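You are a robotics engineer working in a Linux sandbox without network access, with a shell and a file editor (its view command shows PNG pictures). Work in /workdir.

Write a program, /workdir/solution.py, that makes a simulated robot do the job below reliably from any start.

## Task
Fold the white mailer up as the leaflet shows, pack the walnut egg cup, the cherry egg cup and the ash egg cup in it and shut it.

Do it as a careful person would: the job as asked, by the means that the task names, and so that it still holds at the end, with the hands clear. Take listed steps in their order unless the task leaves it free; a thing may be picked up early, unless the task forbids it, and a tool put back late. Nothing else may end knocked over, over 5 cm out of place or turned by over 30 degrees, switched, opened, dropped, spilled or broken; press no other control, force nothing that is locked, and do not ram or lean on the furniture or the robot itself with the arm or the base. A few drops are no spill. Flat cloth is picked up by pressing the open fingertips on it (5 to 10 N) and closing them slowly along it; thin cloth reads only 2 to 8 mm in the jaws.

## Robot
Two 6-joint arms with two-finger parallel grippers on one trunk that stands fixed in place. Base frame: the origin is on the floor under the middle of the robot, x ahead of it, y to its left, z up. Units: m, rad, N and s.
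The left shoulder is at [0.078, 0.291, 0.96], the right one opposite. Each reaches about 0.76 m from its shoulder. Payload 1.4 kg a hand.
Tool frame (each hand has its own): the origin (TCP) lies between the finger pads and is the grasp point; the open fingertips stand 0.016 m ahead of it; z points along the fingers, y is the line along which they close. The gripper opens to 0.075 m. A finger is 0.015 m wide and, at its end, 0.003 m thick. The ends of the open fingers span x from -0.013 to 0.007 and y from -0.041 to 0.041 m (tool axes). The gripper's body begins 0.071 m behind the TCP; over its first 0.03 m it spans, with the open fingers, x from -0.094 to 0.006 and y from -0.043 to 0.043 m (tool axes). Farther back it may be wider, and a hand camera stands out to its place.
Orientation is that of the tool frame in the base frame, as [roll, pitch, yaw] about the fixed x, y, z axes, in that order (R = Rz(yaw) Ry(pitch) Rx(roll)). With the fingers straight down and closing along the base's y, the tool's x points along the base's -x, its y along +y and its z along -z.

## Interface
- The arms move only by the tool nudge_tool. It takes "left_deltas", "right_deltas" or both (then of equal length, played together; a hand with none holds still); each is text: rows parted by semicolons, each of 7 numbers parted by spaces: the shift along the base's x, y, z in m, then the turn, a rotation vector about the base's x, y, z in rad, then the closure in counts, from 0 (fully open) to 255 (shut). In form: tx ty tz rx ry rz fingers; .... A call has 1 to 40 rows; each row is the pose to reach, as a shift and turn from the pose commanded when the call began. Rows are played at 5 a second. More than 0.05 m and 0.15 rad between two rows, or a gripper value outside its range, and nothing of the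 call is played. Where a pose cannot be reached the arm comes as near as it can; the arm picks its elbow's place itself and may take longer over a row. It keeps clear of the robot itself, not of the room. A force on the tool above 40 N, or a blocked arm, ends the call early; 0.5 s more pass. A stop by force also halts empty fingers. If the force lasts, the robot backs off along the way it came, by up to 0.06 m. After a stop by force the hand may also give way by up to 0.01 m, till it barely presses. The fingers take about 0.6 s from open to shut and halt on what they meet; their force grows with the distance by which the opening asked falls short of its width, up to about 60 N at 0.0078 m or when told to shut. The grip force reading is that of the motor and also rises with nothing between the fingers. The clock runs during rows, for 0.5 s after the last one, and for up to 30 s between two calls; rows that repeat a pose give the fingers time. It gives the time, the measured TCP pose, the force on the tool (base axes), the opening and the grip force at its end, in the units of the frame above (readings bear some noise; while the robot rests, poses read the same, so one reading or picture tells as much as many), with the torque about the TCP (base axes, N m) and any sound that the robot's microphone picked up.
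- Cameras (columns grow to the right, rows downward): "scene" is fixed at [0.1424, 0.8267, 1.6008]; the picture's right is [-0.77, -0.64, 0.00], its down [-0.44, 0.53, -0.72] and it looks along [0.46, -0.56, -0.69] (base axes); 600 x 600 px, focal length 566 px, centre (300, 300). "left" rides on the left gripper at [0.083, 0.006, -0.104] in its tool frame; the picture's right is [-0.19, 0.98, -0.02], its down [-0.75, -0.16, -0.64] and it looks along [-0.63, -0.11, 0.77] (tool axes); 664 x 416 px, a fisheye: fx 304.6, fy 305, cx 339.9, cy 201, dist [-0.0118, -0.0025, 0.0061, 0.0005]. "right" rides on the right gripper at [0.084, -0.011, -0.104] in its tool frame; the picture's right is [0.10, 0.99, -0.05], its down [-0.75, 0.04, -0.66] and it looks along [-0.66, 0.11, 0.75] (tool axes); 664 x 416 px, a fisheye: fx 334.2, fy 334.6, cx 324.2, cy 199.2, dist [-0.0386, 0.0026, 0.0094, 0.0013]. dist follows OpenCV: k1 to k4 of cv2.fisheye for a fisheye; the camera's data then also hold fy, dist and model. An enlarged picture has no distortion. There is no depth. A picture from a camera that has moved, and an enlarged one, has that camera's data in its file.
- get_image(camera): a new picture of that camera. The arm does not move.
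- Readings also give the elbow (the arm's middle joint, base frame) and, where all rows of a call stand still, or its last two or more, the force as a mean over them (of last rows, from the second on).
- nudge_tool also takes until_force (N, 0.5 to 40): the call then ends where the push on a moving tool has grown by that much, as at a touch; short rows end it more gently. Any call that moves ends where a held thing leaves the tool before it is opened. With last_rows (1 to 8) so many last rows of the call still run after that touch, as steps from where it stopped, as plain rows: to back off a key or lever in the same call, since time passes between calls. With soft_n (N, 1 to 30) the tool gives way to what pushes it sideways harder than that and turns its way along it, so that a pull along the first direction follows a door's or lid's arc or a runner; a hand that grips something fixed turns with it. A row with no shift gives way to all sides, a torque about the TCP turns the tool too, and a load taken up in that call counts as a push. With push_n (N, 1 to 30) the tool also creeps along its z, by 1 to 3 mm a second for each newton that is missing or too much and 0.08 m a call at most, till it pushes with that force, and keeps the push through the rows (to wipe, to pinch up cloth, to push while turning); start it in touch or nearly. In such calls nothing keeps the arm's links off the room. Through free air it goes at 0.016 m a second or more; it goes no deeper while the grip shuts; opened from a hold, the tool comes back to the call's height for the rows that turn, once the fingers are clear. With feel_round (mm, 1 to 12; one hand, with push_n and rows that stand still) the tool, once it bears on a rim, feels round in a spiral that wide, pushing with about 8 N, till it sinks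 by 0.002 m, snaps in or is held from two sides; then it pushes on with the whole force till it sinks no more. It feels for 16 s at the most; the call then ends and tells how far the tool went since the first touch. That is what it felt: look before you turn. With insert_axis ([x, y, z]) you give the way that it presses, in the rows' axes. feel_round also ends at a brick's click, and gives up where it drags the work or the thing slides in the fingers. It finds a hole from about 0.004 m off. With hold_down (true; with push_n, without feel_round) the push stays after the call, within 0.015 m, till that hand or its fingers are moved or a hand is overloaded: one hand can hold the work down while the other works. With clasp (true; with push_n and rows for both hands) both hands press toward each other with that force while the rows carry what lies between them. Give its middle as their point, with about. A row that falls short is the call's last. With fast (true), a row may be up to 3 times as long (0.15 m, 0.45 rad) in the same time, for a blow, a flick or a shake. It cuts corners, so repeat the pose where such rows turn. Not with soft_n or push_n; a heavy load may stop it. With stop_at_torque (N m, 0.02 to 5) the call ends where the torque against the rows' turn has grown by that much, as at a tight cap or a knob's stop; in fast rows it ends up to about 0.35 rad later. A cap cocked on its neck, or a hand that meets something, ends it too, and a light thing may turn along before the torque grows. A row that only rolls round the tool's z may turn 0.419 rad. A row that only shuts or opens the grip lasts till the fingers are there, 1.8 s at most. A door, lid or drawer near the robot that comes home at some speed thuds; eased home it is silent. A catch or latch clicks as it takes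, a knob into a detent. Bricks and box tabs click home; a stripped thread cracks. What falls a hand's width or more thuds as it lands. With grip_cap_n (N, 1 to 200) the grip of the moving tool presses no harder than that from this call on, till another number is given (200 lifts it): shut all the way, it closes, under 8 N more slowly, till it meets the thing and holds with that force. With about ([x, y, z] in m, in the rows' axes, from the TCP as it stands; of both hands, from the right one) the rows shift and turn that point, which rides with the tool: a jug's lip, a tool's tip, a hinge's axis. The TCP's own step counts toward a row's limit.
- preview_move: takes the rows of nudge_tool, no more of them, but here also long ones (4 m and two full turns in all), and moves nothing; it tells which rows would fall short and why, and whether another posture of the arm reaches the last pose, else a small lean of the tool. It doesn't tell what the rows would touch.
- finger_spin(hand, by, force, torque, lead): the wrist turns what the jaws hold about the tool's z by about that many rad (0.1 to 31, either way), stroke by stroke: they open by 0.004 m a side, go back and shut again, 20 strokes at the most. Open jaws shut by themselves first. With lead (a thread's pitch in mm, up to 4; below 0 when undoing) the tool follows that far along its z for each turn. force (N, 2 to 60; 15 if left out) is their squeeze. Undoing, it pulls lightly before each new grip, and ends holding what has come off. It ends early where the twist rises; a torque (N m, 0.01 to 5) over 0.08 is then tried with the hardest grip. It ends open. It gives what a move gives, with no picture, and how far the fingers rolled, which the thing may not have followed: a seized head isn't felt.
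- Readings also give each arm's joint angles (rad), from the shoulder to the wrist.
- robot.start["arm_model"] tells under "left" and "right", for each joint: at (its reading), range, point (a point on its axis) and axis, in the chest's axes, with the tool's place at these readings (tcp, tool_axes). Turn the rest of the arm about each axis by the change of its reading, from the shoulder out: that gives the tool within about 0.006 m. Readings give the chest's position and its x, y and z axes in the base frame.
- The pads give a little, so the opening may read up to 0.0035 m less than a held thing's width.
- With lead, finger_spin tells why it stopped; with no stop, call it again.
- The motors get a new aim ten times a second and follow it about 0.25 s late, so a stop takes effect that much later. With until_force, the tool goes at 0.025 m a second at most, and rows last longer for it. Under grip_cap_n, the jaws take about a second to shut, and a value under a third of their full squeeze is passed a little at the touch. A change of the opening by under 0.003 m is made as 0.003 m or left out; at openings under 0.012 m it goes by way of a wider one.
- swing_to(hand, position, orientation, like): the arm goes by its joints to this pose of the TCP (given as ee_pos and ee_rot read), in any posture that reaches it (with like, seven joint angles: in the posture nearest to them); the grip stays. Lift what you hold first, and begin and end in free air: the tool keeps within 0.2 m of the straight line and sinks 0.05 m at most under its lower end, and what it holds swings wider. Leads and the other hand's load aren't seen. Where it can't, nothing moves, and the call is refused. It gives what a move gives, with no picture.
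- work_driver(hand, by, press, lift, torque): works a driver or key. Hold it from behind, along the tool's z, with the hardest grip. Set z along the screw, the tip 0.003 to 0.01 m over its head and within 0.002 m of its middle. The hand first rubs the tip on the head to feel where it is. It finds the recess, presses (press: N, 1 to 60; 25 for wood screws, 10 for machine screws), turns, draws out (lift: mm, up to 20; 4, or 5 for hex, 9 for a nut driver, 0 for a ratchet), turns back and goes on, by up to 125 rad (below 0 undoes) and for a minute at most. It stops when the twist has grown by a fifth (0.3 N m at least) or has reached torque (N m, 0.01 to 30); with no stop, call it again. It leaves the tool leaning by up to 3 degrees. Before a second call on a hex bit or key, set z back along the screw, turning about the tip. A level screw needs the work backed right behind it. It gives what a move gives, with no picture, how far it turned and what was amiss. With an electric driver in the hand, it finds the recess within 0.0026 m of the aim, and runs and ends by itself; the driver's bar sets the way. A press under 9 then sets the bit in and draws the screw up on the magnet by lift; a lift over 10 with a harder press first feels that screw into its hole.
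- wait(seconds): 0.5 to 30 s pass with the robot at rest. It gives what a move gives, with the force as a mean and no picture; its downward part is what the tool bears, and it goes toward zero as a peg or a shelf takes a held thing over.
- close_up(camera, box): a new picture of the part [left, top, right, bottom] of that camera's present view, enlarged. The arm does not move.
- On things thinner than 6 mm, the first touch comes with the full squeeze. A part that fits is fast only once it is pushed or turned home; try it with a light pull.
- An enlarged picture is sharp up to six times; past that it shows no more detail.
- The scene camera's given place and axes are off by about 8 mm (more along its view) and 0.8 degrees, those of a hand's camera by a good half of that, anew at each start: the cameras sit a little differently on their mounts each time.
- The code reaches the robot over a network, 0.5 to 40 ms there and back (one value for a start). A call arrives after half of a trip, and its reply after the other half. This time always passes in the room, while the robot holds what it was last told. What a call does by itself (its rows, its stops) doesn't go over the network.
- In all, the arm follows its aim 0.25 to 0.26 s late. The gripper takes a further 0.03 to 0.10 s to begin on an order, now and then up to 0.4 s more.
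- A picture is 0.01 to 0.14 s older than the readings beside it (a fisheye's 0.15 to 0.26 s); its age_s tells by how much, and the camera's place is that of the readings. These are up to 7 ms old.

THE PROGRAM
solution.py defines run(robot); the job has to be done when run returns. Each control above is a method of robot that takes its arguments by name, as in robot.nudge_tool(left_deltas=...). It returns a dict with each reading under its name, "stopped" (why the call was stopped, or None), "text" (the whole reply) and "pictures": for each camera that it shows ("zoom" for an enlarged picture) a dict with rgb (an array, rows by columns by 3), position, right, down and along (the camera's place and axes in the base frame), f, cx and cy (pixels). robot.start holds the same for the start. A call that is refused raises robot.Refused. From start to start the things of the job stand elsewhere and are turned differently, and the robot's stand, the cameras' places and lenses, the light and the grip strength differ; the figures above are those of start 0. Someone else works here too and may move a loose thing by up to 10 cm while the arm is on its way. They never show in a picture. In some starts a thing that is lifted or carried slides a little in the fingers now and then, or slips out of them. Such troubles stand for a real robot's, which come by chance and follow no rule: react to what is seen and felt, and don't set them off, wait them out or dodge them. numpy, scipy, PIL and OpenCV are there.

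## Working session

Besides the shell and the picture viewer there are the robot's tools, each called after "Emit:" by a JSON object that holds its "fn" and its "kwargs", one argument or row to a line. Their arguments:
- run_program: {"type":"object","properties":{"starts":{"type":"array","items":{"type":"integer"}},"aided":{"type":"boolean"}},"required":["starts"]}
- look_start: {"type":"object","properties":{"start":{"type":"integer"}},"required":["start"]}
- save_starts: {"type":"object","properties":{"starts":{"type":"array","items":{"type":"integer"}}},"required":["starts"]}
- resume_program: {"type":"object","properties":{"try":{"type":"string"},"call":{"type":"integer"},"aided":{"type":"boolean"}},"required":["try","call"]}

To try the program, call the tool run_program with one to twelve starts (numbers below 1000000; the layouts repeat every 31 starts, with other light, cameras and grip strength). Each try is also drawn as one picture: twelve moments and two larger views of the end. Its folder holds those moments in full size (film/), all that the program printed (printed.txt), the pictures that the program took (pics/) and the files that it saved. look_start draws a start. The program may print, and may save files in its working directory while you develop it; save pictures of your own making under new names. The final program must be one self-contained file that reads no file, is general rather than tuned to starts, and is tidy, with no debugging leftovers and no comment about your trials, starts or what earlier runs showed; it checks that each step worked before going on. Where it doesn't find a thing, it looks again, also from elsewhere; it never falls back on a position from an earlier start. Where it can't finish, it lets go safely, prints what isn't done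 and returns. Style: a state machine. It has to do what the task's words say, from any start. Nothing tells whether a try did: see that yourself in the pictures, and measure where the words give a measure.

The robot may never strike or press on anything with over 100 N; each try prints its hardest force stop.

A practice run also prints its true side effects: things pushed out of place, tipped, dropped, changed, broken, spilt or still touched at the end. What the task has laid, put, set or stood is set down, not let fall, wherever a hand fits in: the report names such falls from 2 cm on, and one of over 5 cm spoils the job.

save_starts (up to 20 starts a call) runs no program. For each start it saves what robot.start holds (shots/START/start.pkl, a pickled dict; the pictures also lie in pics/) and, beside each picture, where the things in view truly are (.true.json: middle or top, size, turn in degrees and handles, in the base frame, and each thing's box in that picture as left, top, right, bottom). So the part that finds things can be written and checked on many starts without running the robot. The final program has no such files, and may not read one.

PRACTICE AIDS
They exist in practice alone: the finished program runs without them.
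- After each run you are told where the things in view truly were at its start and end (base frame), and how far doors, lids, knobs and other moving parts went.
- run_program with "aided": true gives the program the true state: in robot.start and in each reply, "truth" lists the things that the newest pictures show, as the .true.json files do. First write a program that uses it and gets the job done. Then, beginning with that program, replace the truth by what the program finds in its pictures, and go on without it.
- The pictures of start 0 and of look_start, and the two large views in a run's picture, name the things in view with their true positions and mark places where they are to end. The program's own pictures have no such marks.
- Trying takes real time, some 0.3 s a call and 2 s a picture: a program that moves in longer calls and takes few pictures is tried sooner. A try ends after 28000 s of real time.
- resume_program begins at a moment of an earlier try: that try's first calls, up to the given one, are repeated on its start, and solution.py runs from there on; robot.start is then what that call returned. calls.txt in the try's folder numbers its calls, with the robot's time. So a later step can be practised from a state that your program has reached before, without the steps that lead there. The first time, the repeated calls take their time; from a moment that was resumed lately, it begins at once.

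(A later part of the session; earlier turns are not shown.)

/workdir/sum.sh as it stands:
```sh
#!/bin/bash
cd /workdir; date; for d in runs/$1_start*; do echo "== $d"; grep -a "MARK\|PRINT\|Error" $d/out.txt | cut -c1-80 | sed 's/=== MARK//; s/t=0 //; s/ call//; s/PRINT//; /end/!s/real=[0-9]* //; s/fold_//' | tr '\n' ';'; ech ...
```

Emit:
{"fn": "run_program", "kwargs": {
  "starts": [47,48,49,50,51,52,53,54,32,34,104,136],
  "aided": true
}}

```text
start 47: the program ran to its end; ended at 1385 s after 451 calls; force stops 0; side effects: none; picture: runs/093_start47/film.png
truly, at the start (base frame, m): white mailer middle [0.415, 0.058, 0.744], turned -68.0 degrees; walnut egg cup middle [0.277, -0.101, 0.764], turned 46.0 degrees; white mailer inside top [0.419, 0.06, 0.745], turned -68.0 degrees; cherry egg cup middle [0.404, -0.319, 0.764], turned 27.0 degrees; ash egg cup middle [0.322, -0.156, 0.764], turned -143.0 degrees; white mailer left front ear middle [0.295, 0.134, 0.744], turned to -0.0 degrees (shut 90.0, open 0.0); white mailer front wall middle [0.336, 0.027, 0.744], turned to 0.0 degrees (shut 90.0, open 0.0); white mailer right front ear middle [0.379, -0.079, 0.744], turned to -0.0 degrees (shut 90.0, open 0.0); white mailer left outer wall middle [0.372, 0.168, 0.744], turned to 0.0 degrees (shut 90.0, open 0.0); white mailer left wall top middle [0.361, 0.195, 0.744], turned to 0.0 degrees (shut 90.0, open 0.0); white mailer left inner wall middle [0.351, 0.222, 0.744], turned to 0.0 degrees (shut 90.0, open 0.0); white mailer right inner wall middle [0.48, -0.106, 0.744], turned to 0.0 degrees (shut 90.0, open 0.0); white mailer right wall top middle [0.469, -0.079, 0.744], turned to 0.0 degrees (shut 90.0, open 0.0); white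 mailer right outer wall middle [0.459, -0.052, 0.744], turned to 0.0 degrees (shut 90.0, open 0.0); white mailer left back ear middle [0.451, 0.195, 0.744], turned to 0.0 degrees (shut 90.0, open 0.0); white mailer back wall middle [0.495, 0.09, 0.744], turned to -0.0 degrees (shut 90.0, open 0.0)
truly, at the end (base frame, m): 
truly, parts that move: white mailer left front ear turns from 90 (shut) to 0 (open) degrees: -0 at the start, -72.3 to 149.8 on the way, 89.5 at the end; white mailer front wall turns from 90 (shut) to 0 (open) degrees: 0 at the start, 0 to 161.2 on the way, 89.1 at the end; white mailer right front ear turns from 90 (shut) to 0 (open) degrees: -0 at the start, -72.3 to 153.2 on the way, 89.5 at the end; white mailer left outer wall turns from 90 (shut) to 0 (open) degrees: 0 at the start, 0 to 90.5 on the way, 89.5 at the end; white mailer left wall top turns from 90 (shut) to 0 (open) degrees: 0 at the start, 0 to 103.2 on the way, 87 at the end; white mailer left inner wall turns from 90 (shut) to 0 (open) degrees: 0 at the start, 0 to 98.2 on the way, 92.2 at the end; white mailer right inner wall turns from 90 (shut) to 0 (open) degrees: 0 at the start, 0 to 96.4 on the way, 91.1 at the end; white mailer right wall top turns from 90 (shut) to 0 (open) degrees: 0 at the start, 0 to 103.2 on the way, 88.1 at the end

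start 48: the program ran to its end; ended at 1567 s after 518 calls; force stops 0; side effects: none; picture: runs/093_start48/film.png
truly, at the start (base frame, m): white mailer middle [0.484, 0.271, 0.74], turned -86.0 degrees; walnut egg cup middle [0.536, -0.248, 0.759], turned -163.0 degrees; white mailer inside top [0.488, 0.271, 0.741], turned -86.0 degrees; cherry egg cup middle [0.683, -0.029, 0.759], turned 13.0 degrees; ash egg cup middle [0.556, -0.069, 0.759], turned -41.0 degrees; white mailer right front ear middle [0.409, 0.151, 0.74], turned to -0.0 degrees (shut 90.0, open 0.0); white mailer front wall middle [0.399, 0.264, 0.74], turned to 0.0 degrees (shut 90.0, open 0.0); white mailer right outer wall middle [0.493, 0.153, 0.74], turned to 0.0 degrees (shut 90.0, open 0.0); white mailer right wall top middle [0.495, 0.124, 0.74], turned to 0.0 degrees (shut 90.0, open 0.0); white mailer right inner wall middle [0.498, 0.095, 0.74], turned to 0.0 degrees (shut 90.0, open 0.0); white mailer left front ear middle [0.392, 0.378, 0.74], turned to -0.0 degrees (shut 90.0, open 0.0); white mailer right back ear middle [0.577, 0.163, 0.74], turned to 0.0 degrees (shut 90.0, open 0.0); white mailer back wall middle [0.569, 0.277, 0.74], turned to -0.0 degrees (shut 90.0, open 0.0); white mailer left outer wall middle [0.475, 0.388, 0.74], turned to 0.0 degrees (shut 90.0, open 0.0); white mailer left wall top middle [0.473, 0.418, 0.74], turned to 0.0 degrees (shut 90.0, open 0.0); white mailer left inner wall middle [0.471, 0.446, 0.74], turned to 0.0 degrees (shut 90.0, open 0.0)
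truly, at the end (base frame, m): white mailer middle [0.514, 0.001, 0.74], turned -63.0 degrees; walnut egg cup middle [0.532, 0.009, 0.761], turned -105.0 degrees
truly, parts that move: white mailer right front ear turns from 90 (shut) to 0 (open) degrees: -0 at the start, -26.2 to 154.1 on the way, 89.5 at the end; white mailer front wall turns from 90 (shut) to 0 (open) degrees: 0 at the start, 0 to 148.3 on the way, 89.1 at the end; white mailer right outer wall turns from 90 (shut) to 0 (open) degrees: 0 at the start, 0 to 90.5 on the way, 89.5 at the end; white mailer right wall top turns from 90 (shut) to 0 (open) degrees: 0 at the start, 0 to 103.3 on the way, 86.2 at the end; white mailer right inner wall turns from 90 (shut) to 0 (open) degrees: 0 at the start, 0 to 106.2 on the way, 93.1 at the end; white mailer left front ear turns from 90 (shut) to 0 (open) degrees: -0 at the start, -26.2 to 155.3 on the way, 89.5 at the end; white mailer right back ear turns from 90 (shut) to 0 (open) degrees: 0 at the start, -3.8 to 158.5 on the way, 89.5 at the end; white mailer back wall turns from 90 (shut) to 0 (open) degrees: -0 at the start, -0.5 to 91.8 on the way, 91.4 at the end

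start 49: the program ran to its end; ended at 1459 s after 462 calls; force stops 0; side effects: none; picture: runs/093_start49/film.png
truly, at the start (base frame, m): white mailer middle [0.362, 0.059, 0.747], turned -91.0 degrees; walnut egg cup middle [0.37, -0.162, 0.767], turned 131.0 degrees; white mailer inside top [0.366, 0.059, 0.748], turned -91.0 degrees; cherry egg cup middle [0.431, -0.158, 0.767], turned -68.0 degrees; ash egg cup middle [0.303, -0.186, 0.767], turned 17.0 degrees; white mailer front wall middle [0.277, 0.06, 0.747], turned to 0.0 degrees (shut 90.0, open 0.0); white mailer right front ear middle [0.276, -0.054, 0.747], turned to -0.0 degrees (shut 90.0, open 0.0); white mailer right inner wall middle [0.359, -0.117, 0.747], turned to 0.0 degrees (shut 90.0, open 0.0); white mailer left front ear middle [0.28, 0.174, 0.747], turned to -0.0 degrees (shut 90.0, open 0.0); white mailer right wall top middle [0.36, -0.088, 0.747], turned to 0.0 degrees (shut 90.0, open 0.0); white mailer right outer wall middle [0.36, -0.059, 0.747], turned to 0.0 degrees (shut 90.0, open 0.0); white mailer left outer wall middle [0.364, 0.177, 0.747], turned to 0.0 degrees (shut 90.0, open 0.0); white mailer back wall middle [0.447, 0.058, 0.747], turned to -0.0 degrees (shut 90.0, open 0.0); white mailer left wall top middle [0.364, 0.206, 0.747], turned to 0.0 degrees (shut 90.0, open 0.0); white mailer right back ear middle [0.444, -0.056, 0.747], turned to 0.0 degrees (shut 90.0, open 0.0); white mailer left inner wall middle [0.364, 0.235, 0.747], turned to 0.0 degrees (shut 90.0, open 0.0)
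truly, at the end (base frame, m): 
truly, parts that move: white mailer front wall turns from 90 (shut) to 0 (open) degrees: 0 at the start, 0 to 161.5 on the way, 89.1 at the end; white mailer right front ear turns from 90 (shut) to 0 (open) degrees: -0 at the start, -73.5 to 152.8 on the way, 89.5 at the end; white mailer right inner wall turns from 90 (shut) to 0 (open) degrees: 0 at the start, 0 to 103.3 on the way, 91.9 at the end; white mailer left front ear turns from 90 (shut) to 0 (open) degrees: -0 at the start, -73.5 to 150.6 on the way, 89.5 at the end; white mailer right wall top turns from 90 (shut) to 0 (open) degrees: 0 at the start, 0 to 103.3 on the way, 87.3 at the end; white mailer right outer wall turns from 90 (shut) to 0 (open) degrees: 0 at the start, 0 to 90.5 on the way, 89.5 at the end; white mailer left outer wall turns from 90 (shut) to 0 (open) degrees: 0 at the start, -0.1 to 90.5 on the way, 89.5 at the end; white mailer back wall turns from 90 (shut) to 0 (open) degrees: -0 at the start, -0.3 to 91.8 on the way, 91.3 at the end

start 50: the program ran to its end; ended at 1443 s after 494 calls; force stops 0; side effects: none; picture: runs/093_start50/film.png
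truly, at the start (base frame, m): white mailer middle [0.44, 0.207, 0.74], turned -53.0 degrees; walnut egg cup middle [0.416, -0.1, 0.76], turned 77.0 degrees; white mailer inside top [0.443, 0.209, 0.741], turned -53.0 degrees; cherry egg cup middle [0.378, 0.025, 0.76], turned 3.0 degrees; ash egg cup middle [0.547, -0.149, 0.76], turned 78.0 degrees; white mailer left front ear middle [0.305, 0.248, 0.74], turned to -0.0 degrees (shut 90.0, open 0.0); white mailer front wall middle [0.372, 0.156, 0.74], turned to 0.0 degrees (shut 90.0, open 0.0); white mailer left outer wall middle [0.37, 0.301, 0.74], turned to -0.0 degrees (shut 90.0, open 0.0); white mailer right front ear middle [0.441, 0.065, 0.74], turned to -0.0 degrees (shut 90.0, open 0.0); white mailer left wall top middle [0.352, 0.325, 0.74], turned to 0.0 degrees (shut 90.0, open 0.0); white mailer left inner wall middle [0.335, 0.348, 0.74], turned to 0.0 degrees (shut 90.0, open 0.0); white mailer left back ear middle [0.44, 0.348, 0.74], turned to 0.0 degrees (shut 90.0, open 0.0); white mailer back wall middle [0.509, 0.258, 0.74], turned to -0.0 degrees (shut 90.0, open 0.0); white mailer right outer wall middle [0.51, 0.112, 0.74], turned to 0.0 degrees (shut 90.0, open 0.0); white mailer right wall top middle [0.528, 0.088, 0.74], turned to 0.0 degrees (shut 90.0, open 0.0); white mailer right inner wall middle [0.545, 0.065, 0.74], turned to 0.0 degrees (shut 90.0, open 0.0)
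truly, at the end (base frame, m): 
truly, parts that move: white mailer left front ear turns from 90 (shut) to 0 (open) degrees: -0 at the start, -25.5 to 158.5 on the way, 89.5 at the end; white mailer front wall turns from 90 (shut) to 0 (open) degrees: 0 at the start, 0 to 148.1 on the way, 89.1 at the end; white mailer left outer wall turns from 90 (shut) to 0 (open) degrees: -0 at the start, -0 to 90.5 on the way, 89.5 at the end; white mailer right front ear turns from 90 (shut) to 0 (open) degrees: -0 at the start, -25.5 to 150.9 on the way, 89.5 at the end; white mailer left wall top turns from 90 (shut) to 0 (open) degrees: 0 at the start, -0.1 to 103.1 on the way, 88.4 at the end; white mailer left inner wall turns from 90 (shut) to 0 (open) degrees: 0 at the start, 0 to 99.9 on the way, 90.8 at the end; white mailer left back ear turns from 90 (shut) to 0 (open) degrees: 0 at the start, -2.1 to 153 on the way, 89.5 at the end; white mailer back wall turns from 90 (shut) to 0 (open) degrees: -0 at the start, -0 to 91.8 on the way, 91.3 at the end

start 51: the program ran to its end; ended at 357 s after 102 calls; force stops 0; side effects: none; picture: runs/093_start51/film.png
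truly, at the start (base frame, m): white mailer middle [0.435, 0.001, 0.739], turned -45.0 degrees; walnut egg cup middle [0.515, -0.337, 0.761], turned -33.0 degrees; white mailer inside top [0.438, 0.004, 0.74], turned -45.0 degrees; cherry egg cup middle [0.587, -0.271, 0.761], turned -68.0 degrees; ash egg cup middle [0.467, -0.293, 0.761], turned 152.0 degrees; white mailer left front ear middle [0.295, 0.022, 0.739], turned to -0.0 degrees (shut 90.0, open 0.0); white mailer left outer wall middle [0.351, 0.084, 0.739], turned to -0.0 degrees (shut 90.0, open 0.0); white mailer left wall top middle [0.331, 0.105, 0.739], turned to 0.0 degrees (shut 90.0, open 0.0); white mailer front wall middle [0.375, -0.059, 0.739], turned to 0.0 degrees (shut 90.0, open 0.0); white mailer left inner wall middle [0.31, 0.125, 0.739], turned to 0.0 degrees (shut 90.0, open 0.0); white mailer left back ear middle [0.413, 0.141, 0.739], turned to 0.0 degrees (shut 90.0, open 0.0); white mailer right front ear middle [0.457, -0.139, 0.739], turned to -0.0 degrees (shut 90.0, open 0.0); white mailer back wall middle [0.495, 0.062, 0.739], turned to -0.0 degrees (shut 90.0, open 0.0); white mailer right outer wall middle [0.519, -0.082, 0.739], turned to 0.0 degrees (shut 90.0, open 0.0); white mailer left lid wing middle [0.484, 0.196, 0.739], turned to 0.0 degrees (shut 90.0, open 0.0); white mailer right wall top middle [0.539, -0.103, 0.739], turned to 0.0 degrees (shut 90.0, open 0.0)
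truly, at the end (base frame, m): white mailer middle [0.435, 0.001, 0.739], turned -45.0 degrees; walnut egg cup middle [0.515, -0.337, 0.761], turned -33.0 degrees; white mailer inside top [0.438, 0.004, 0.74], turned -45.0 degrees; cherry egg cup middle [0.587, -0.271, 0.761], turned -68.0 degrees; ash egg cup middle [0.467, -0.293, 0.761], turned 152.0 degrees; mailer leaflet middle [0.618, 0.542, 0.871], turned -87.0 degrees
truly, parts that move: white mailer left front ear turns from 90 (shut) to 0 (open) degrees: -0 at the start, -0 to -0 on the way, -0 at the end; white mailer left outer wall turns from 90 (shut) to 0 (open) degrees: -0 at the start, -0 to -0 on the way, -0 at the end; white mailer left wall top turns from 90 (shut) to 0 (open) degrees: 0 at the start, 0 to 0 on the way, 0 at the end; white mailer front wall turns from 90 (shut) to 0 (open) degrees: 0 at the start, 0 to 0 on the way, 0 at the end; white mailer left inner wall turns from 90 (shut) to 0 (open) degrees: 0 at the start, 0 to 0 on the way, 0 at the end; white mailer left back ear turns from 90 (shut) to 0 (open) degrees: 0 at the start, 0 to 0 on the way, 0 at the end; white mailer right front ear turns from 90 (shut) to 0 (open) degrees: -0 at the start, -0 to -0 on the way, -0 at the end; white mailer back wall turns from 90 (shut) to 0 (open) degrees: -0 at the start, -0 to -0 on the way, -0 at the end

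start 52: the program ran to its end; ended at 1415 s after 462 calls; force stops 0; side effects: none; picture: runs/093_start52/film.png
truly, at the start (base frame, m): white mailer middle [0.444, 0.407, 0.734], turned -114.0 degrees; walnut egg cup middle [0.463, 0.125, 0.753], turned 85.0 degrees; white mailer inside top [0.447, 0.406, 0.735], turned -114.0 degrees; cherry egg cup middle [0.506, -0.091, 0.753], turned 133.0 degrees; ash egg cup middle [0.433, 0.035, 0.753], turned 175.0 degrees; white mailer front wall middle [0.366, 0.441, 0.734], turned to 0.0 degrees (shut 90.0, open 0.0); white mailer right front ear middle [0.321, 0.336, 0.734], turned to -0.0 degrees (shut 90.0, open 0.0); white mailer right outer wall middle [0.397, 0.299, 0.734], turned to -0.0 degrees (shut 90.0, open 0.0); white mailer right wall top middle [0.385, 0.272, 0.734], turned to 0.0 degrees (shut 90.0, open 0.0); white mailer left front ear middle [0.412, 0.545, 0.734], turned to -0.0 degrees (shut 90.0, open 0.0); white mailer right inner wall middle [0.373, 0.246, 0.734], turned to 0.0 degrees (shut 90.0, open 0.0); white mailer left outer wall middle [0.491, 0.515, 0.734], turned to -0.0 degrees (shut 90.0, open 0.0); white mailer back wall middle [0.522, 0.373, 0.734], turned to -0.0 degrees (shut 90.0, open 0.0); white mailer right back ear middle [0.475, 0.269, 0.734], turned to 0.0 degrees (shut 90.0, open 0.0); white mailer left wall top middle [0.503, 0.542, 0.734], turned to 0.0 degrees (shut 90.0, open 0.0); white mailer left inner wall middle [0.514, 0.569, 0.734], turned to 0.0 degrees (shut 90.0, open 0.0)
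truly, at the end (base frame, m): 
truly, parts that move: white mailer front wall turns from 90 (shut) to 0 (open) degrees: 0 at the start, 0 to 146.1 on the way, 89.1 at the end; white mailer right front ear turns from 90 (shut) to 0 (open) degrees: -0 at the start, -19.9 to 151.8 on the way, 89.5 at the end; white mailer right outer wall turns from 90 (shut) to 0 (open) degrees: -0 at the start, -0 to 90.5 on the way, 89.5 at the end; white mailer right wall top turns from 90 (shut) to 0 (open) degrees: 0 at the start, -0.1 to 101.3 on the way, 88.1 at the end; white mailer left front ear turns from 90 (shut) to 0 (open) degrees: -0 at the start, -19.9 to 154.9 on the way, 89.5 at the end; white mailer right inner wall turns from 90 (shut) to 0 (open) degrees: 0 at the start, 0 to 108.5 on the way, 91.1 at the end; white mailer left outer wall turns from 90 (shut) to 0 (open) degrees: -0 at the start, -0 to 90.5 on the way, 89.5 at the end; white mailer back wall turns from 90 (shut) to 0 (open) degrees: -0 at the start, -0.1 to 91.8 on the way, 91.4 at the end

start 53: the program ran to its end; ended at 1380 s after 471 calls; force stops 0; side effects: none; picture: runs/093_start53/film.png
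truly, at the start (base frame, m): white mailer middle [0.448, 0.072, 0.735], turned -81.0 degrees; walnut egg cup middle [0.542, -0.156, 0.755], turned 109.0 degrees; white mailer inside top [0.452, 0.073, 0.736], turned -81.0 degrees; cherry egg cup middle [0.623, -0.107, 0.755], turned -89.0 degrees; ash egg cup middle [0.633, -0.198, 0.755], turned -155.0 degrees; white mailer front wall middle [0.364, 0.06, 0.735], turned to 0.0 degrees (shut 90.0, open 0.0); white mailer left front ear middle [0.348, 0.173, 0.735], turned to -0.0 degrees (shut 90.0, open 0.0); white mailer left outer wall middle [0.43, 0.189, 0.735], turned to 0.0 degrees (shut 90.0, open 0.0); white mailer right front ear middle [0.382, -0.053, 0.735], turned to -0.0 degrees (shut 90.0, open 0.0); white mailer left wall top middle [0.426, 0.218, 0.735], turned to 0.0 degrees (shut 90.0, open 0.0); white mailer left inner wall middle [0.422, 0.247, 0.735], turned to 0.0 degrees (shut 90.0, open 0.0); white mailer right outer wall middle [0.465, -0.044, 0.735], turned to 0.0 degrees (shut 90.0, open 0.0); white mailer back wall middle [0.532, 0.085, 0.735], turned to -0.0 degrees (shut 90.0, open 0.0); white mailer left back ear middle [0.514, 0.198, 0.735], turned to 0.0 degrees (shut 90.0, open 0.0); white mailer right wall top middle [0.47, -0.073, 0.735], turned to 0.0 degrees (shut 90.0, open 0.0); white mailer right inner wall middle [0.474, -0.102, 0.735], turned to 0.0 degrees (shut 90.0, open 0.0)
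truly, at the end (base frame, m): 
truly, parts that move: white mailer front wall turns from 90 (shut) to 0 (open) degrees: 0 at the start, 0 to 149.5 on the way, 89.1 at the end; white mailer left front ear turns from 90 (shut) to 0 (open) degrees: -0 at the start, -27.7 to 155 on the way, 89.5 at the end; white mailer left outer wall turns from 90 (shut) to 0 (open) degrees: 0 at the start, -0.2 to 90.5 on the way, 89.5 at the end; white mailer right front ear turns from 90 (shut) to 0 (open) degrees: -0 at the start, -27.7 to 150.3 on the way, 89.5 at the end; white mailer left wall top turns from 90 (shut) to 0 (open) degrees: 0 at the start, 0 to 103.1 on the way, 87.1 at the end; white mailer left inner wall turns from 90 (shut) to 0 (open) degrees: 0 at the start, 0 to 99.6 on the way, 92.1 at the end; white mailer right outer wall turns from 90 (shut) to 0 (open) degrees: 0 at the start, 0 to 90.5 on the way, 89.5 at the end; white mailer back wall turns from 90 (shut) to 0 (open) degrees: -0 at the start, -0.2 to 91.8 on the way, 91.4 at the end

start 54: the program ran to its end; ended at 1353 s after 448 calls; force stops 0; side effects: none; picture: runs/093_start54/film.png
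truly, at the start (base frame, m): white mailer middle [0.436, 0.097, 0.749], turned -70.0 degrees; walnut egg cup middle [0.512, -0.174, 0.77], turned 88.0 degrees; white mailer inside top [0.44, 0.098, 0.75], turned -70.0 degrees; cherry egg cup middle [0.373, -0.147, 0.77], turned 136.0 degrees; ash egg cup middle [0.456, -0.239, 0.77], turned -120.0 degrees; white mailer front wall middle [0.356, 0.068, 0.749], turned to 0.0 degrees (shut 90.0, open 0.0); white mailer left front ear middle [0.318, 0.175, 0.749], turned to -0.0 degrees (shut 90.0, open 0.0); white mailer left outer wall middle [0.395, 0.208, 0.749], turned to 0.0 degrees (shut 90.0, open 0.0); white mailer left wall top middle [0.385, 0.235, 0.749], turned to 0.0 degrees (shut 90.0, open 0.0); white mailer right front ear middle [0.396, -0.039, 0.749], turned to -0.0 degrees (shut 90.0, open 0.0); white mailer left inner wall middle [0.375, 0.262, 0.749], turned to 0.0 degrees (shut 90.0, open 0.0); white mailer right outer wall middle [0.476, -0.014, 0.749], turned to 0.0 degrees (shut 90.0, open 0.0); white mailer back wall middle [0.516, 0.127, 0.749], turned to -0.0 degrees (shut 90.0, open 0.0); white mailer left back ear middle [0.475, 0.233, 0.749], turned to 0.0 degrees (shut 90.0, open 0.0); white mailer right wall top middle [0.486, -0.041, 0.749], turned to 0.0 degrees (shut 90.0, open 0.0); white mailer right inner wall middle [0.496, -0.068, 0.749], turned to 0.0 degrees (shut 90.0, open 0.0)
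truly, at the end (base frame, m): 
truly, parts that move: white mailer front wall turns from 90 (shut) to 0 (open) degrees: 0 at the start, 0 to 151.6 on the way, 89.1 at the end; white mailer left front ear turns from 90 (shut) to 0 (open) degrees: -0 at the start, -34.5 to 153.1 on the way, 89.5 at the end; white mailer left outer wall turns from 90 (shut) to 0 (open) degrees: 0 at the start, 0 to 90.5 on the way, 89.5 at the end; white mailer left wall top turns from 90 (shut) to 0 (open) degrees: 0 at the start, -0.1 to 102.7 on the way, 86.6 at the end; white mailer right front ear turns from 90 (shut) to 0 (open) degrees: -0 at the start, -34.5 to 152.4 on the way, 89.5 at the end; white mailer left inner wall turns from 90 (shut) to 0 (open) degrees: 0 at the start, 0 to 105.2 on the way, 92.6 at the end; white mailer right outer wall turns from 90 (shut) to 0 (open) degrees: 0 at the start, 0 to 90.5 on the way, 89.5 at the end; white mailer back wall turns from 90 (shut) to 0 (open) degrees: -0 at the start, -0.6 to 91.8 on the way, 91.4 at the end

start 32: the program ran to its end; ended at 1531 s after 508 calls; force stops 0; side effects: none; picture: runs/093_start32/film.png
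truly, at the start (base frame, m): white mailer middle [0.458, 0.217, 0.738], turned -82.0 degrees; walnut egg cup middle [0.382, 0.006, 0.76], turned -131.0 degrees; white mailer inside top [0.462, 0.218, 0.739], turned -82.0 degrees; cherry egg cup middle [0.588, 0.013, 0.76], turned -72.0 degrees; ash egg cup middle [0.42, -0.103, 0.76], turned -130.0 degrees; white mailer front wall middle [0.374, 0.205, 0.738], turned to 0.0 degrees (shut 90.0, open 0.0); white mailer left front ear middle [0.359, 0.318, 0.738], turned to -0.0 degrees (shut 90.0, open 0.0); white mailer left outer wall middle [0.442, 0.334, 0.738], turned to 0.0 degrees (shut 90.0, open 0.0); white mailer left wall top middle [0.438, 0.363, 0.738], turned to 0.0 degrees (shut 90.0, open 0.0); white mailer right front ear middle [0.391, 0.092, 0.738], turned to -0.0 degrees (shut 90.0, open 0.0); white mailer left inner wall middle [0.434, 0.391, 0.738], turned to 0.0 degrees (shut 90.0, open 0.0); white mailer right outer wall middle [0.475, 0.1, 0.738], turned to 0.0 degrees (shut 90.0, open 0.0); white mailer back wall middle [0.543, 0.229, 0.738], turned to -0.0 degrees (shut 90.0, open 0.0); white mailer left back ear middle [0.525, 0.342, 0.738], turned to 0.0 degrees (shut 90.0, open 0.0); white mailer right wall top middle [0.479, 0.071, 0.738], turned to 0.0 degrees (shut 90.0, open 0.0); white mailer right inner wall middle [0.483, 0.043, 0.738], turned to 0.0 degrees (shut 90.0, open 0.0)
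truly, at the end (base frame, m): white mailer middle [0.474, -0.001, 0.738], turned -62.0 degrees; walnut egg cup middle [0.444, 0.035, 0.762], turned -55.0 degrees; white mailer inside top [0.477, 0.001, 0.739], turned -62.0 degrees; cherry egg cup middle [0.488, -0.049, 0.762], turned 4.0 degrees; ash egg cup middle [0.484, 0.011, 0.762], turned -170.0 degrees
truly, parts that move: white mailer front wall turns from 90 (shut) to 0 (open) degrees: 0 at the start, 0 to 147.2 on the way, 89.1 at the end; white mailer left front ear turns from 90 (shut) to 0 (open) degrees: -0 at the start, -23.1 to 160.1 on the way, 89.5 at the end; white mailer left outer wall turns from 90 (shut) to 0 (open) degrees: 0 at the start, 0 to 90.5 on the way, 89.5 at the end; white mailer left wall top turns from 90 (shut) to 0 (open) degrees: 0 at the start, -0.1 to 103 on the way, 86.6 at the end; white mailer right front ear turns from 90 (shut) to 0 (open) degrees: -0 at the start, -23.1 to 150.3 on the way, 89.5 at the end; white mailer left inner wall turns from 90 (shut) to 0 (open) degrees: 0 at the start, 0 to 101.6 on the way, 92.6 at the end; white mailer right outer wall turns from 90 (shut) to 0 (open) degrees: 0 at the start, 0 to 90.5 on the way, 89.5 at the end; white mailer back wall turns from 90 (shut) to 0 (open) degrees: -0 at the start, -0.2 to 91.8 on the way, 91.3 at the end

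start 34: the program ran to its end; ended at 2352 s after 410 calls; force stops 0; side effects: none; picture: runs/093_start34/film.png
truly, at the start (base frame, m): white mailer middle [0.397, 0.157, 0.747], turned -75.0 degrees; walnut egg cup middle [0.571, -0.083, 0.766], turned 124.0 degrees; white mailer inside top [0.401, 0.158, 0.748], turned -75.0 degrees; cherry egg cup middle [0.485, -0.192, 0.766], turned -112.0 degrees; ash egg cup middle [0.455, -0.127, 0.766], turned -109.0 degrees; white mailer front wall middle [0.315, 0.135, 0.747], turned to 0.0 degrees (shut 90.0, open 0.0); white mailer left front ear middle [0.287, 0.246, 0.747], turned to -0.0 degrees (shut 90.0, open 0.0); white mailer left outer wall middle [0.368, 0.271, 0.747], turned to 0.0 degrees (shut 90.0, open 0.0); white mailer left wall top middle [0.36, 0.299, 0.747], turned to 0.0 degrees (shut 90.0, open 0.0); white mailer back wall middle [0.48, 0.178, 0.747], turned to -0.0 degrees (shut 90.0, open 0.0); white mailer left back ear middle [0.45, 0.288, 0.747], turned to 0.0 degrees (shut 90.0, open 0.0); white mailer right front ear middle [0.345, 0.025, 0.747], turned to -0.0 degrees (shut 90.0, open 0.0); white mailer right outer wall middle [0.427, 0.042, 0.747], turned to 0.0 degrees (shut 90.0, open 0.0); white mailer left inner wall middle [0.353, 0.327, 0.747], turned to 0.0 degrees (shut 90.0, open 0.0); white mailer right wall top middle [0.435, 0.014, 0.747], turned to 0.0 degrees (shut 90.0, open 0.0); white mailer right back ear middle [0.507, 0.067, 0.747], turned to 0.0 degrees (shut 90.0, open 0.0)
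truly, at the end (base frame, m): white mailer middle [0.362, 0.073, 0.793], turned -65.0 degrees; walnut egg cup middle [0.546, -0.477, 0.766], turned 123.0 degrees; white mailer inside top [0.365, 0.074, 0.79], turned -65.0 degrees; cherry egg cup middle [0.445, -0.393, 0.766], turned -81.0 degrees; ash egg cup middle [0.532, -0.391, 0.766], turned -108.0 degrees; mailer leaflet middle [0.568, 0.667, 0.879], turned -79.0 degrees; white mailer left inner wall middle [0.289, 0.233, 0.794], turned to 0.2 degrees (shut 90.0, open 0.0); white mailer left wall top middle [0.301, 0.207, 0.794], turned to 0.1 degrees (shut 90.0, open 0.0); white mailer left outer wall middle [0.312, 0.18, 0.793], turned to 1.0 degrees (shut 90.0, open 0.0); white mailer left front ear middle [0.324, 0.152, 0.834], turned to 91.7 degrees (shut 90.0, open 0.0)
truly, parts that move: white mailer front wall turns from 90 (shut) to 0 (open) degrees: 0 at the start, 0 to 149.9 on the way, 91.3 at the end; white mailer left front ear turns from 90 (shut) to 0 (open) degrees: -0 at the start, -27.7 to 155.6 on the way, 91.7 at the end; white mailer left outer wall turns from 90 (shut) to 0 (open) degrees: 0 at the start, 0 to 8.3 on the way, 1 at the end; white mailer left wall top turns from 90 (shut) to 0 (open) degrees: 0 at the start, 0 to 2.7 on the way, 0.1 at the end; white mailer back wall turns from 90 (shut) to 0 (open) degrees: -0 at the start, -0.1 to 91.8 on the way, 65.7 at the end; white mailer left back ear turns from 90 (shut) to 0 (open) degrees: 0 at the start, -2.2 to 154.3 on the way, 91.5 at the end; white mailer right front ear turns from 90 (shut) to 0 (open) degrees: -0 at the start, -27.7 to 154.2 on the way, 91.9 at the end; white mailer right outer wall turns from 90 (shut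) to 0 (open) degrees: 0 at the start, 0 to 90.5 on the way, 41.6 at the end

start 104: the program ran to its end; ended at 1424 s after 467 calls; force stops 0; side effects: none; picture: runs/093_start104/film.png
truly, at the start (base frame, m): white mailer middle [0.347, 0.213, 0.749], turned -86.0 degrees; walnut egg cup middle [0.376, -0.153, 0.77], turned 31.0 degrees; white mailer inside top [0.351, 0.213, 0.75], turned -86.0 degrees; cherry egg cup middle [0.428, -0.049, 0.77], turned 110.0 degrees; ash egg cup middle [0.502, -0.023, 0.77], turned -157.0 degrees; white mailer back wall middle [0.432, 0.218, 0.749], turned to -0.0 degrees (shut 90.0, open 0.0); white mailer front wall middle [0.262, 0.207, 0.749], turned to 0.0 degrees (shut 90.0, open 0.0); white mailer left outer wall middle [0.339, 0.33, 0.749], turned to 0.0 degrees (shut 90.0, open 0.0); white mailer right outer wall middle [0.355, 0.095, 0.749], turned to 0.0 degrees (shut 90.0, open 0.0); white mailer left back ear middle [0.423, 0.332, 0.749], turned to 0.0 degrees (shut 90.0, open 0.0); white mailer right back ear middle [0.438, 0.104, 0.749], turned to 0.0 degrees (shut 90.0, open 0.0); white mailer lid middle [0.516, 0.224, 0.749], turned to -0.0 degrees (shut 90.0, open 0.0); white mailer right inner wall middle [0.359, 0.037, 0.749], turned to 0.0 degrees (shut 90.0, open 0.0); white mailer left wall top middle [0.337, 0.36, 0.749], turned to 0.0 degrees (shut 90.0, open 0.0); white mailer right wall top middle [0.357, 0.066, 0.749], turned to 0.0 degrees (shut 90.0, open 0.0); white mailer left front ear middle [0.255, 0.321, 0.749], turned to -0.0 degrees (shut 90.0, open 0.0)
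truly, at the end (base frame, m): white mailer middle [0.416, 0.009, 0.749], turned -61.0 degrees; cherry egg cup middle [0.432, -0.033, 0.772], turned -160.0 degrees; ash egg cup middle [0.431, 0.021, 0.772], turned -170.0 degrees
truly, parts that move: white mailer back wall turns from 90 (shut) to 0 (open) degrees: -0 at the start, -0.1 to 91.8 on the way, 91.3 at the end; white mailer front wall turns from 90 (shut) to 0 (open) degrees: 0 at the start, 0 to 150 on the way, 89.1 at the end; white mailer left outer wall turns from 90 (shut) to 0 (open) degrees: 0 at the start, 0 to 90.5 on the way, 89.5 at the end; white mailer right outer wall turns from 90 (shut) to 0 (open) degrees: 0 at the start, 0 to 90.5 on the way, 89.5 at the end; white mailer left back ear turns from 90 (shut) to 0 (open) degrees: 0 at the start, -6.7 to 153 on the way, 89.5 at the end; white mailer right back ear turns from 90 (shut) to 0 (open) degrees: 0 at the start, -6.7 to 158 on the way, 89.5 at the end; white mailer lid turns from 90 (shut) to 0 (open) degrees: -0 at the start, -51.6 to 90.7 on the way, 90.7 at the end; white mailer right inner wall turns from 90 (shut) to 0 (open) degrees: 0 at the start, 0 to 99.4 on the way, 91.6 at the end

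start 136: the program ran to its end; ended at 169 s after 39 calls; force stops 0; side effects: none; picture: runs/093_start136/film.png
truly, at the start (base frame, m): white mailer middle [0.441, 0.21, 0.731], turned -93.0 degrees; walnut egg cup middle [0.607, 0.022, 0.75], turned 84.0 degrees; white mailer inside top [0.445, 0.21, 0.732], turned -93.0 degrees; cherry egg cup middle [0.579, -0.083, 0.75], turned 55.0 degrees; ash egg cup middle [0.526, -0.112, 0.75], turned 124.0 degrees; white mailer front wall middle [0.356, 0.215, 0.731], turned to 0.0 degrees (shut 90.0, open 0.0); white mailer left front ear middle [0.363, 0.329, 0.731], turned to -0.0 degrees (shut 90.0, open 0.0); white mailer right front ear middle [0.351, 0.101, 0.731], turned to -0.0 degrees (shut 90.0, open 0.0); white mailer left outer wall middle [0.447, 0.328, 0.731], turned to 0.0 degrees (shut 90.0, open 0.0); white mailer right outer wall middle [0.434, 0.092, 0.731], turned to 0.0 degrees (shut 90.0, open 0.0); white mailer left wall top middle [0.449, 0.357, 0.731], turned to 0.0 degrees (shut 90.0, open 0.0); white mailer right wall top middle [0.433, 0.063, 0.731], turned to 0.0 degrees (shut 90.0, open 0.0); white mailer left inner wall middle [0.45, 0.386, 0.731], turned to 0.0 degrees (shut 90.0, open 0.0); white mailer back wall middle [0.526, 0.205, 0.731], turned to -0.0 degrees (shut 90.0, open 0.0); white mailer right inner wall middle [0.431, 0.034, 0.731], turned to 0.0 degrees (shut 90.0, open 0.0); white mailer left back ear middle [0.531, 0.319, 0.731], turned to 0.0 degrees (shut 90.0, open 0.0)
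truly, at the end (base frame, m): white mailer middle [0.441, 0.21, 0.731], turned -93.0 degrees; walnut egg cup middle [0.607, 0.022, 0.75], turned 84.0 degrees; white mailer inside top [0.445, 0.21, 0.732], turned -93.0 degrees; cherry egg cup middle [0.579, -0.083, 0.75], turned 55.0 degrees; ash egg cup middle [0.526, -0.112, 0.75], turned 124.0 degrees; white mailer left front ear middle [0.363, 0.329, 0.731], turned to -0.0 degrees (shut 90.0, open 0.0); white mailer left inner wall middle [0.45, 0.386, 0.731], turned to 0.0 degrees (shut 90.0, open 0.0); white mailer left wall top middle [0.449, 0.357, 0.731], turned to 0.0 degrees (shut 90.0, open 0.0); white mailer left outer wall middle [0.447, 0.328, 0.731], turned to 0.0 degrees (shut 90.0, open 0.0); white mailer front wall middle [0.356, 0.215, 0.731], turned to 0.0 degrees (shut 90.0, open 0.0)
truly, parts that move: white mailer front wall turns from 90 (shut) to 0 (open) degrees: 0 at the start, 0 to 0 on the way, 0 at the end; white mailer left front ear turns from 90 (shut) to 0 (open) degrees: -0 at the start, -0 to -0 on the way, -0 at the end; white mailer right front ear turns from 90 (shut) to 0 (open) degrees: -0 at the start, -0 to -0 on the way, -0 at the end; white mailer left outer wall turns from 90 (shut) to 0 (open) degrees: 0 at the start, 0 to 0 on the way, 0 at the end; white mailer right outer wall turns from 90 (shut) to 0 (open) degrees: 0 at the start, 0 to 0 on the way, 0 at the end; white mailer left wall top turns from 90 (shut) to 0 (open) degrees: 0 at the start, 0 to 0 on the way, 0 at the end; white mailer right wall top turns from 90 (shut) to 0 (open) degrees: 0 at the start, 0 to 0 on the way, 0 at the end; white mailer left inner wall turns from 90 (shut) to 0 (open) degrees: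 0 at the start, 0 to 0 on the way, 0 at the end
```

```bash
cd /workdir && ./sum.sh 093 | cut -c1-900; cut -c1-170 runs/093_start136/out.txt | head -40; cut -c1-170 runs/093_start51/out.txt | head -50
```

```text
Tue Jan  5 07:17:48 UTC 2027
== runs/093_start104
 survey t=14 3; clear_cups 33; front 67; back 104; ears 135; walls 203; wings 289; tuck 355; pack 372; pack: no egg cup is in the jaws; shut 446; check_lid t=1404 462; leave 465; The mailer is folded, packed and shut.; end 467;
== runs/093_start136
 survey t=17 4; survey: no free way for the left arm; survey: no free way for the left arm; survey: the right hand finds no place to look from; survey: the right hand finds no place to look from; Not done: survey, clear cups, fold front, fold back, fold ears, fold walls; end 39;
== runs/093_start32
 survey t=15 3; clear_cups 37; clear_cups: an egg cup isn't where it should be; clear_cups: an egg cup isn't where it should be; front 86; back 123; ears 157; walls 223; wings 331; tuck 401; pack 419; shut 483; check_lid t=1513 503; leave 506; The mailer is folded, packed and shut.; end 508;
== runs/093_start34
 survey t=11 3; clear_cups 36; front 73; back 101; ears 134; walls 199; walls: the mailer doesn't look as it should; walls: the mailer doesn't look as it should; walls: the mailer doesn't look as it should; walls: the mailer doesn't look as it should; walls: the mailer doesn't look as it should; Not done: fold walls, fold wings, fold tuck, pack, shut, check lid, leave; end 410;
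== runs/093_start47
 survey t=17 3; clear_cups 36; front 71; back 112; ears 149; walls 218; wings 292; tuck 358; pack 371; shut 429; check_lid t=1364 446; leave 449; The mailer is folded, packed and shut.; end 451;
== runs/093_start48
 survey t=14 3; clear_cups 32; front 81; back 122; ears 154; walls 215; wings 301; tuck 369; pack 388; pack: there is no place for the next fold; pack: there is no place for the next fold; pack: an egg cup isn't where it should be; pack: no hand can look at an egg cup; shut 489; shut: there is no place for the next fold; shut: there is no place for the next fold; check_lid t=1549 514; leave 517; The mailer is folded, packed and shut.; end 518;
== runs/093_start49
 survey t=16 3; clear_cups 35; front 73; back 98; ears 139; walls 203; wings 296; tuck 368; pack 380; shut 442; check_lid t=1440 458; leave 461; The mailer is folded, packed and shut.; end 462;
== runs/093_start50
 survey t=15 3; clear_cups 33; front 72; back 128; ears 162; walls 227; wings 317; tuck 395; pack 409; shut 472; check_lid t=1426 490; leave 493; The mailer is folded, packed and shut.; end 494;
== runs/093_start51
 survey t=14 3; clear_cups 33; clear_cups: an egg cup is out of reach; clear_cups: an egg cup is out of reach; clear_cups: an egg cup is out of reach; clear_cups: an egg cup is out of reach; clear_cups: an egg cup is out of reach; clear_cups: an egg cup is out of reach; clear_cups: an egg cup is out of reach; clear_cups: an egg cup is out of reach; clear_cups: an egg cup is out of reach; clear_cups: an egg cup is out of reach; Not done: clear cups, fold front, fold back, fold ears, fold walls, fold w; end 102;
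== runs/093_start52
 survey t=10 3; clear_cups 36; front 71; back 125; ears 161; walls 222; wings 300; tuck 369; pack 383; shut 438; check_lid t=1396 457; leave 460; The mailer is folded, packed and shut.; end 462;
== runs/093_start53
 survey t=16 3; clear_cups 40; front 77; back 106; ears 141; walls 209; wings 291; tuck 361; pack 377; shut 449; check_lid t=1363 467; leave 470; The mailer is folded, packed and shut.; end 471;
== runs/093_start54
 survey t=12 3; clear_cups 32; front 65; back 117; ears 153; walls 214; wings 290; tuck 361; pack 371; shut 427; check_lid t=1339 444; leave 447; The mailer is folded, packed and shut.; end 448;
[1] look s 0.97x555 0.1s box=[441 210 731],-93,0 est=[446.1 212.8 738.9],-93.7 
=== MARK survey t=17 real=13 call 4
[7] look l 0.98x349 0.1s box=[441 210 731],-93,0 est=[437.9 214.  729.2],-93.5 
[10] look l 0.98x394 0.1s box=[441 210 731],-93,0 est=[437.  212.  729.2],-93.5 
[12] look l 0.98x375 0.1s box=[441 210 731],-93,0 est=[436.7 210.1 729.2],-93.5 
PRINT survey: no free way for the left arm
[17] look l 0.98x339 0.2s box=[441 210 731],-93,0 est=[436.1 210.5 730.1],-93.5 
[19] look l 0.96x428 0.4s box=[441 210 731],-93,0 est=[436.7 210.4 729.9],-93.5 
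[22] look l 0.97x380 0.2s box=[441 210 731],-93,0 est=[436.6 211.1 728.8],-93.5 
[25] look l 0.98x330 0.1s box=[441 210 731],-93,0 est=[436.  211.4 731.2],-93.5 
PRINT survey: no free way for the left arm
[28] look l 0.98x365 0.1s box=[441 210 731],-93,0 est=[435.4 211.5 731.8],-93.5 
[31] look l 0.99x403 0.2s box=[441 210 731],-93,0 est=[435.6 211.5 732.7],-93.5 
[33] look l 0.96x383 0.2s box=[441 210 731],-93,0 est=[435.4 211.8 733.1],-93.5 
[35] look l 0.98x357 0.2s box=[441 210 731],-93,0 est=[435.2 211.6 733.2],-93.4 
[37] look l 0.95x395 0.1s box=[441 210 731],-93,0 est=[435.2 211.8 733. ],-93.4 
PRINT survey: the right hand finds no place to look from
PRINT survey: the right hand finds no place to look from
PRINT Not done: survey, clear cups, fold front, fold back, fold ears, fold walls, fold wings, fold tuck, pack, shut, check lid, leave
=== MARK end call 39
[1] look s 0.97x519 0.1s box=[435   1 739],-45,0 est=[432.5  12.4 737.2],-44.4 
=== MARK survey t=14 real=16 call 3
[5] look l 0.95x364 0.1s box=[435   1 739],-45,0 est=[435.8   5.2 732.7],-44.5 
[7] look l 0.94x392 0.3s box=[435   1 739],-45,0 est=[434.1   0.9 741. ],-44.5 
[10] look l 0.97x406 0.1s box=[435   1 739],-45,0 est=[430.7   1.8 744.8],-44.6 
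[13] look l 0.98x405 0.2s box=[435   1 739],-45,0 est=[431.5   1.6 741.1],-44.5 
[16] look l 0.95x359 0.3s box=[435   1 739],-45,0 est=[431.3   2.5 741.6],-44.5 
[20] look r 0.91x313 0.2s box=[435   1 739],-45,0 est=[436.5   5.4 742.1],-44.1 
[22] look r 0.98x415 0.2s box=[435   1 739],-45,0 est=[437.1   5.3 742.2],-44.1 
[24] look r 0.98x393 0.2s box=[435   1 739],-45,0 est=[438.1   5.7 738.4],-44.0 
[27] look r 0.98x408 0.1s box=[435   1 739],-45,0 est=[438.4   5.6 738.8],-44.0 
[29] look r 0.98x371 0.2s box=[435   1 739],-45,0 est=[437.2   5.4 738.1],-44.1 
[31] look s 0.95x126 0.2s box=[435   1 739],-45,0 est=[437.2   5.4 738.1],-44.1 
   cups 33 [0.79, 0.78, 0.77, 0.43]
  search_cups [[471, -294], [517, -335], [587, -270]] true [ 515 -337  761] [ 587 -271  761] [ 467 -293  761] edge 312,5.1 5s
=== MARK clear_cups t=0 real=81 call 33
  move_cup -> [[517, -335]] true [ 515 -337  761] [ 587 -271  761] [ 467 -293  761] 1s
PRINT clear_cups: an egg cup is out of reach
[34] look s 0.97x356 0.1s box=[435   1 739],-45,0 est=[437.4   5.  738.1],-44.1 
[38] look r 0.98x365 0.1s box=[435   1 739],-45,0 est=[435.3   4.8 738.3],-44.3 
   cups 40 [0.82, 0.36, 0.32, 0.27]
  search_cups [[587, -270], [517, -335], [475, -291]] true [ 515 -337  761] [ 587 -271  761] [ 467 -293  761] edge 312,5.1 4s
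-- clear_cups 40
  move_cup -> [[517, -335]] true [ 515 -337  761] [ 587 -271  761] [ 467 -293  761] 1s
PRINT clear_cups: an egg cup is out of reach
[41] look s 0.97x355 0.1s box=[435   1 739],-45,0 est=[436.6   4.3 738.3],-44.2 
[45] look r 0.98x425 0.1s box=[435   1 739],-45,0 est=[437.2   5.5 738.3],-44.3 
   cups 47 [0.8, 0.42, 0.36, 0.34]
  search_cups [[587, -270], [517, -335], [471, -291]] true [ 515 -337  761] [ 587 -271  761] [ 467 -293  761] edge 312,5.1 2s
-- clear_cups 47
  move_cup -> [[517, -335]] true [ 515 -337  761] [ 587 -271  761] [ 467 -293  761] 1s
PRINT clear_cups: an egg cup is out of reach
[48] look s 0.97x357 0.1s box=[435   1 739],-45,0 est=[436.8   4.5 738.4],-44.2 
[51] look r 0.98x354 0.1s box=[435   1 739],-45,0 est=[435.9   4.6 738.7],-44.4 
   cups 53 [0.81, 0.44, 0.35, 0.34]
  search_cups [[587, -270], [517, -335], [475, -290]] true [ 515 -337  761] [ 587 -271  761] [ 467 -293  761] edge 312,5.1 3s
-- clear_cups 53
  move_cup -> [[517, -335]] true [ 515 -337  761] [ 587 -271  761] [ 467 -293  761] 1s
PRINT clear_cups: an egg cup is out of reach
[54] look s 0.97x355 0.1s box=[435   1 739],-45,0 est=[436.9   4.6 738.7],-44.2 
   !! 57 right hand out of reach, approached as far as the arm can: row 34 (row 34: the arm can't take that pose from this posture; short by 0.012 m and 0.017 rad)
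[60] look r 0.98x444 0.1s box=[435   1 739],-45,0 est=[436.6   4.7 738.8],-44.1 
   cups 62 [0.8, 0.41, 0.33, 0.33]
  search_cups [[587, -270], [517, -335], [474, -292]] true [ 515 -337  761] [ 587 -271  761] [ 467 -293  761] edge 312,5.1 4s
-- clear_cups 62
  move_cup -> [[517, -335]] true [ 515 -337  761] [ 587 -271  761] [ 467 -293  761] 1s
PRINT clear_cups: an egg cup is out of reach
[63] look s 0.97x356 0.1s box=[435   1 739],-45,0 est=[436.9   4.7 738.8],-44.2 
[66] look r 0.99x428 0.1s box=[435   1 739],-45,0 est=[436.7   5.2 738.6],-44.3 
   cups 68 [0.73, 0.35, 0.33, 0.32]
```

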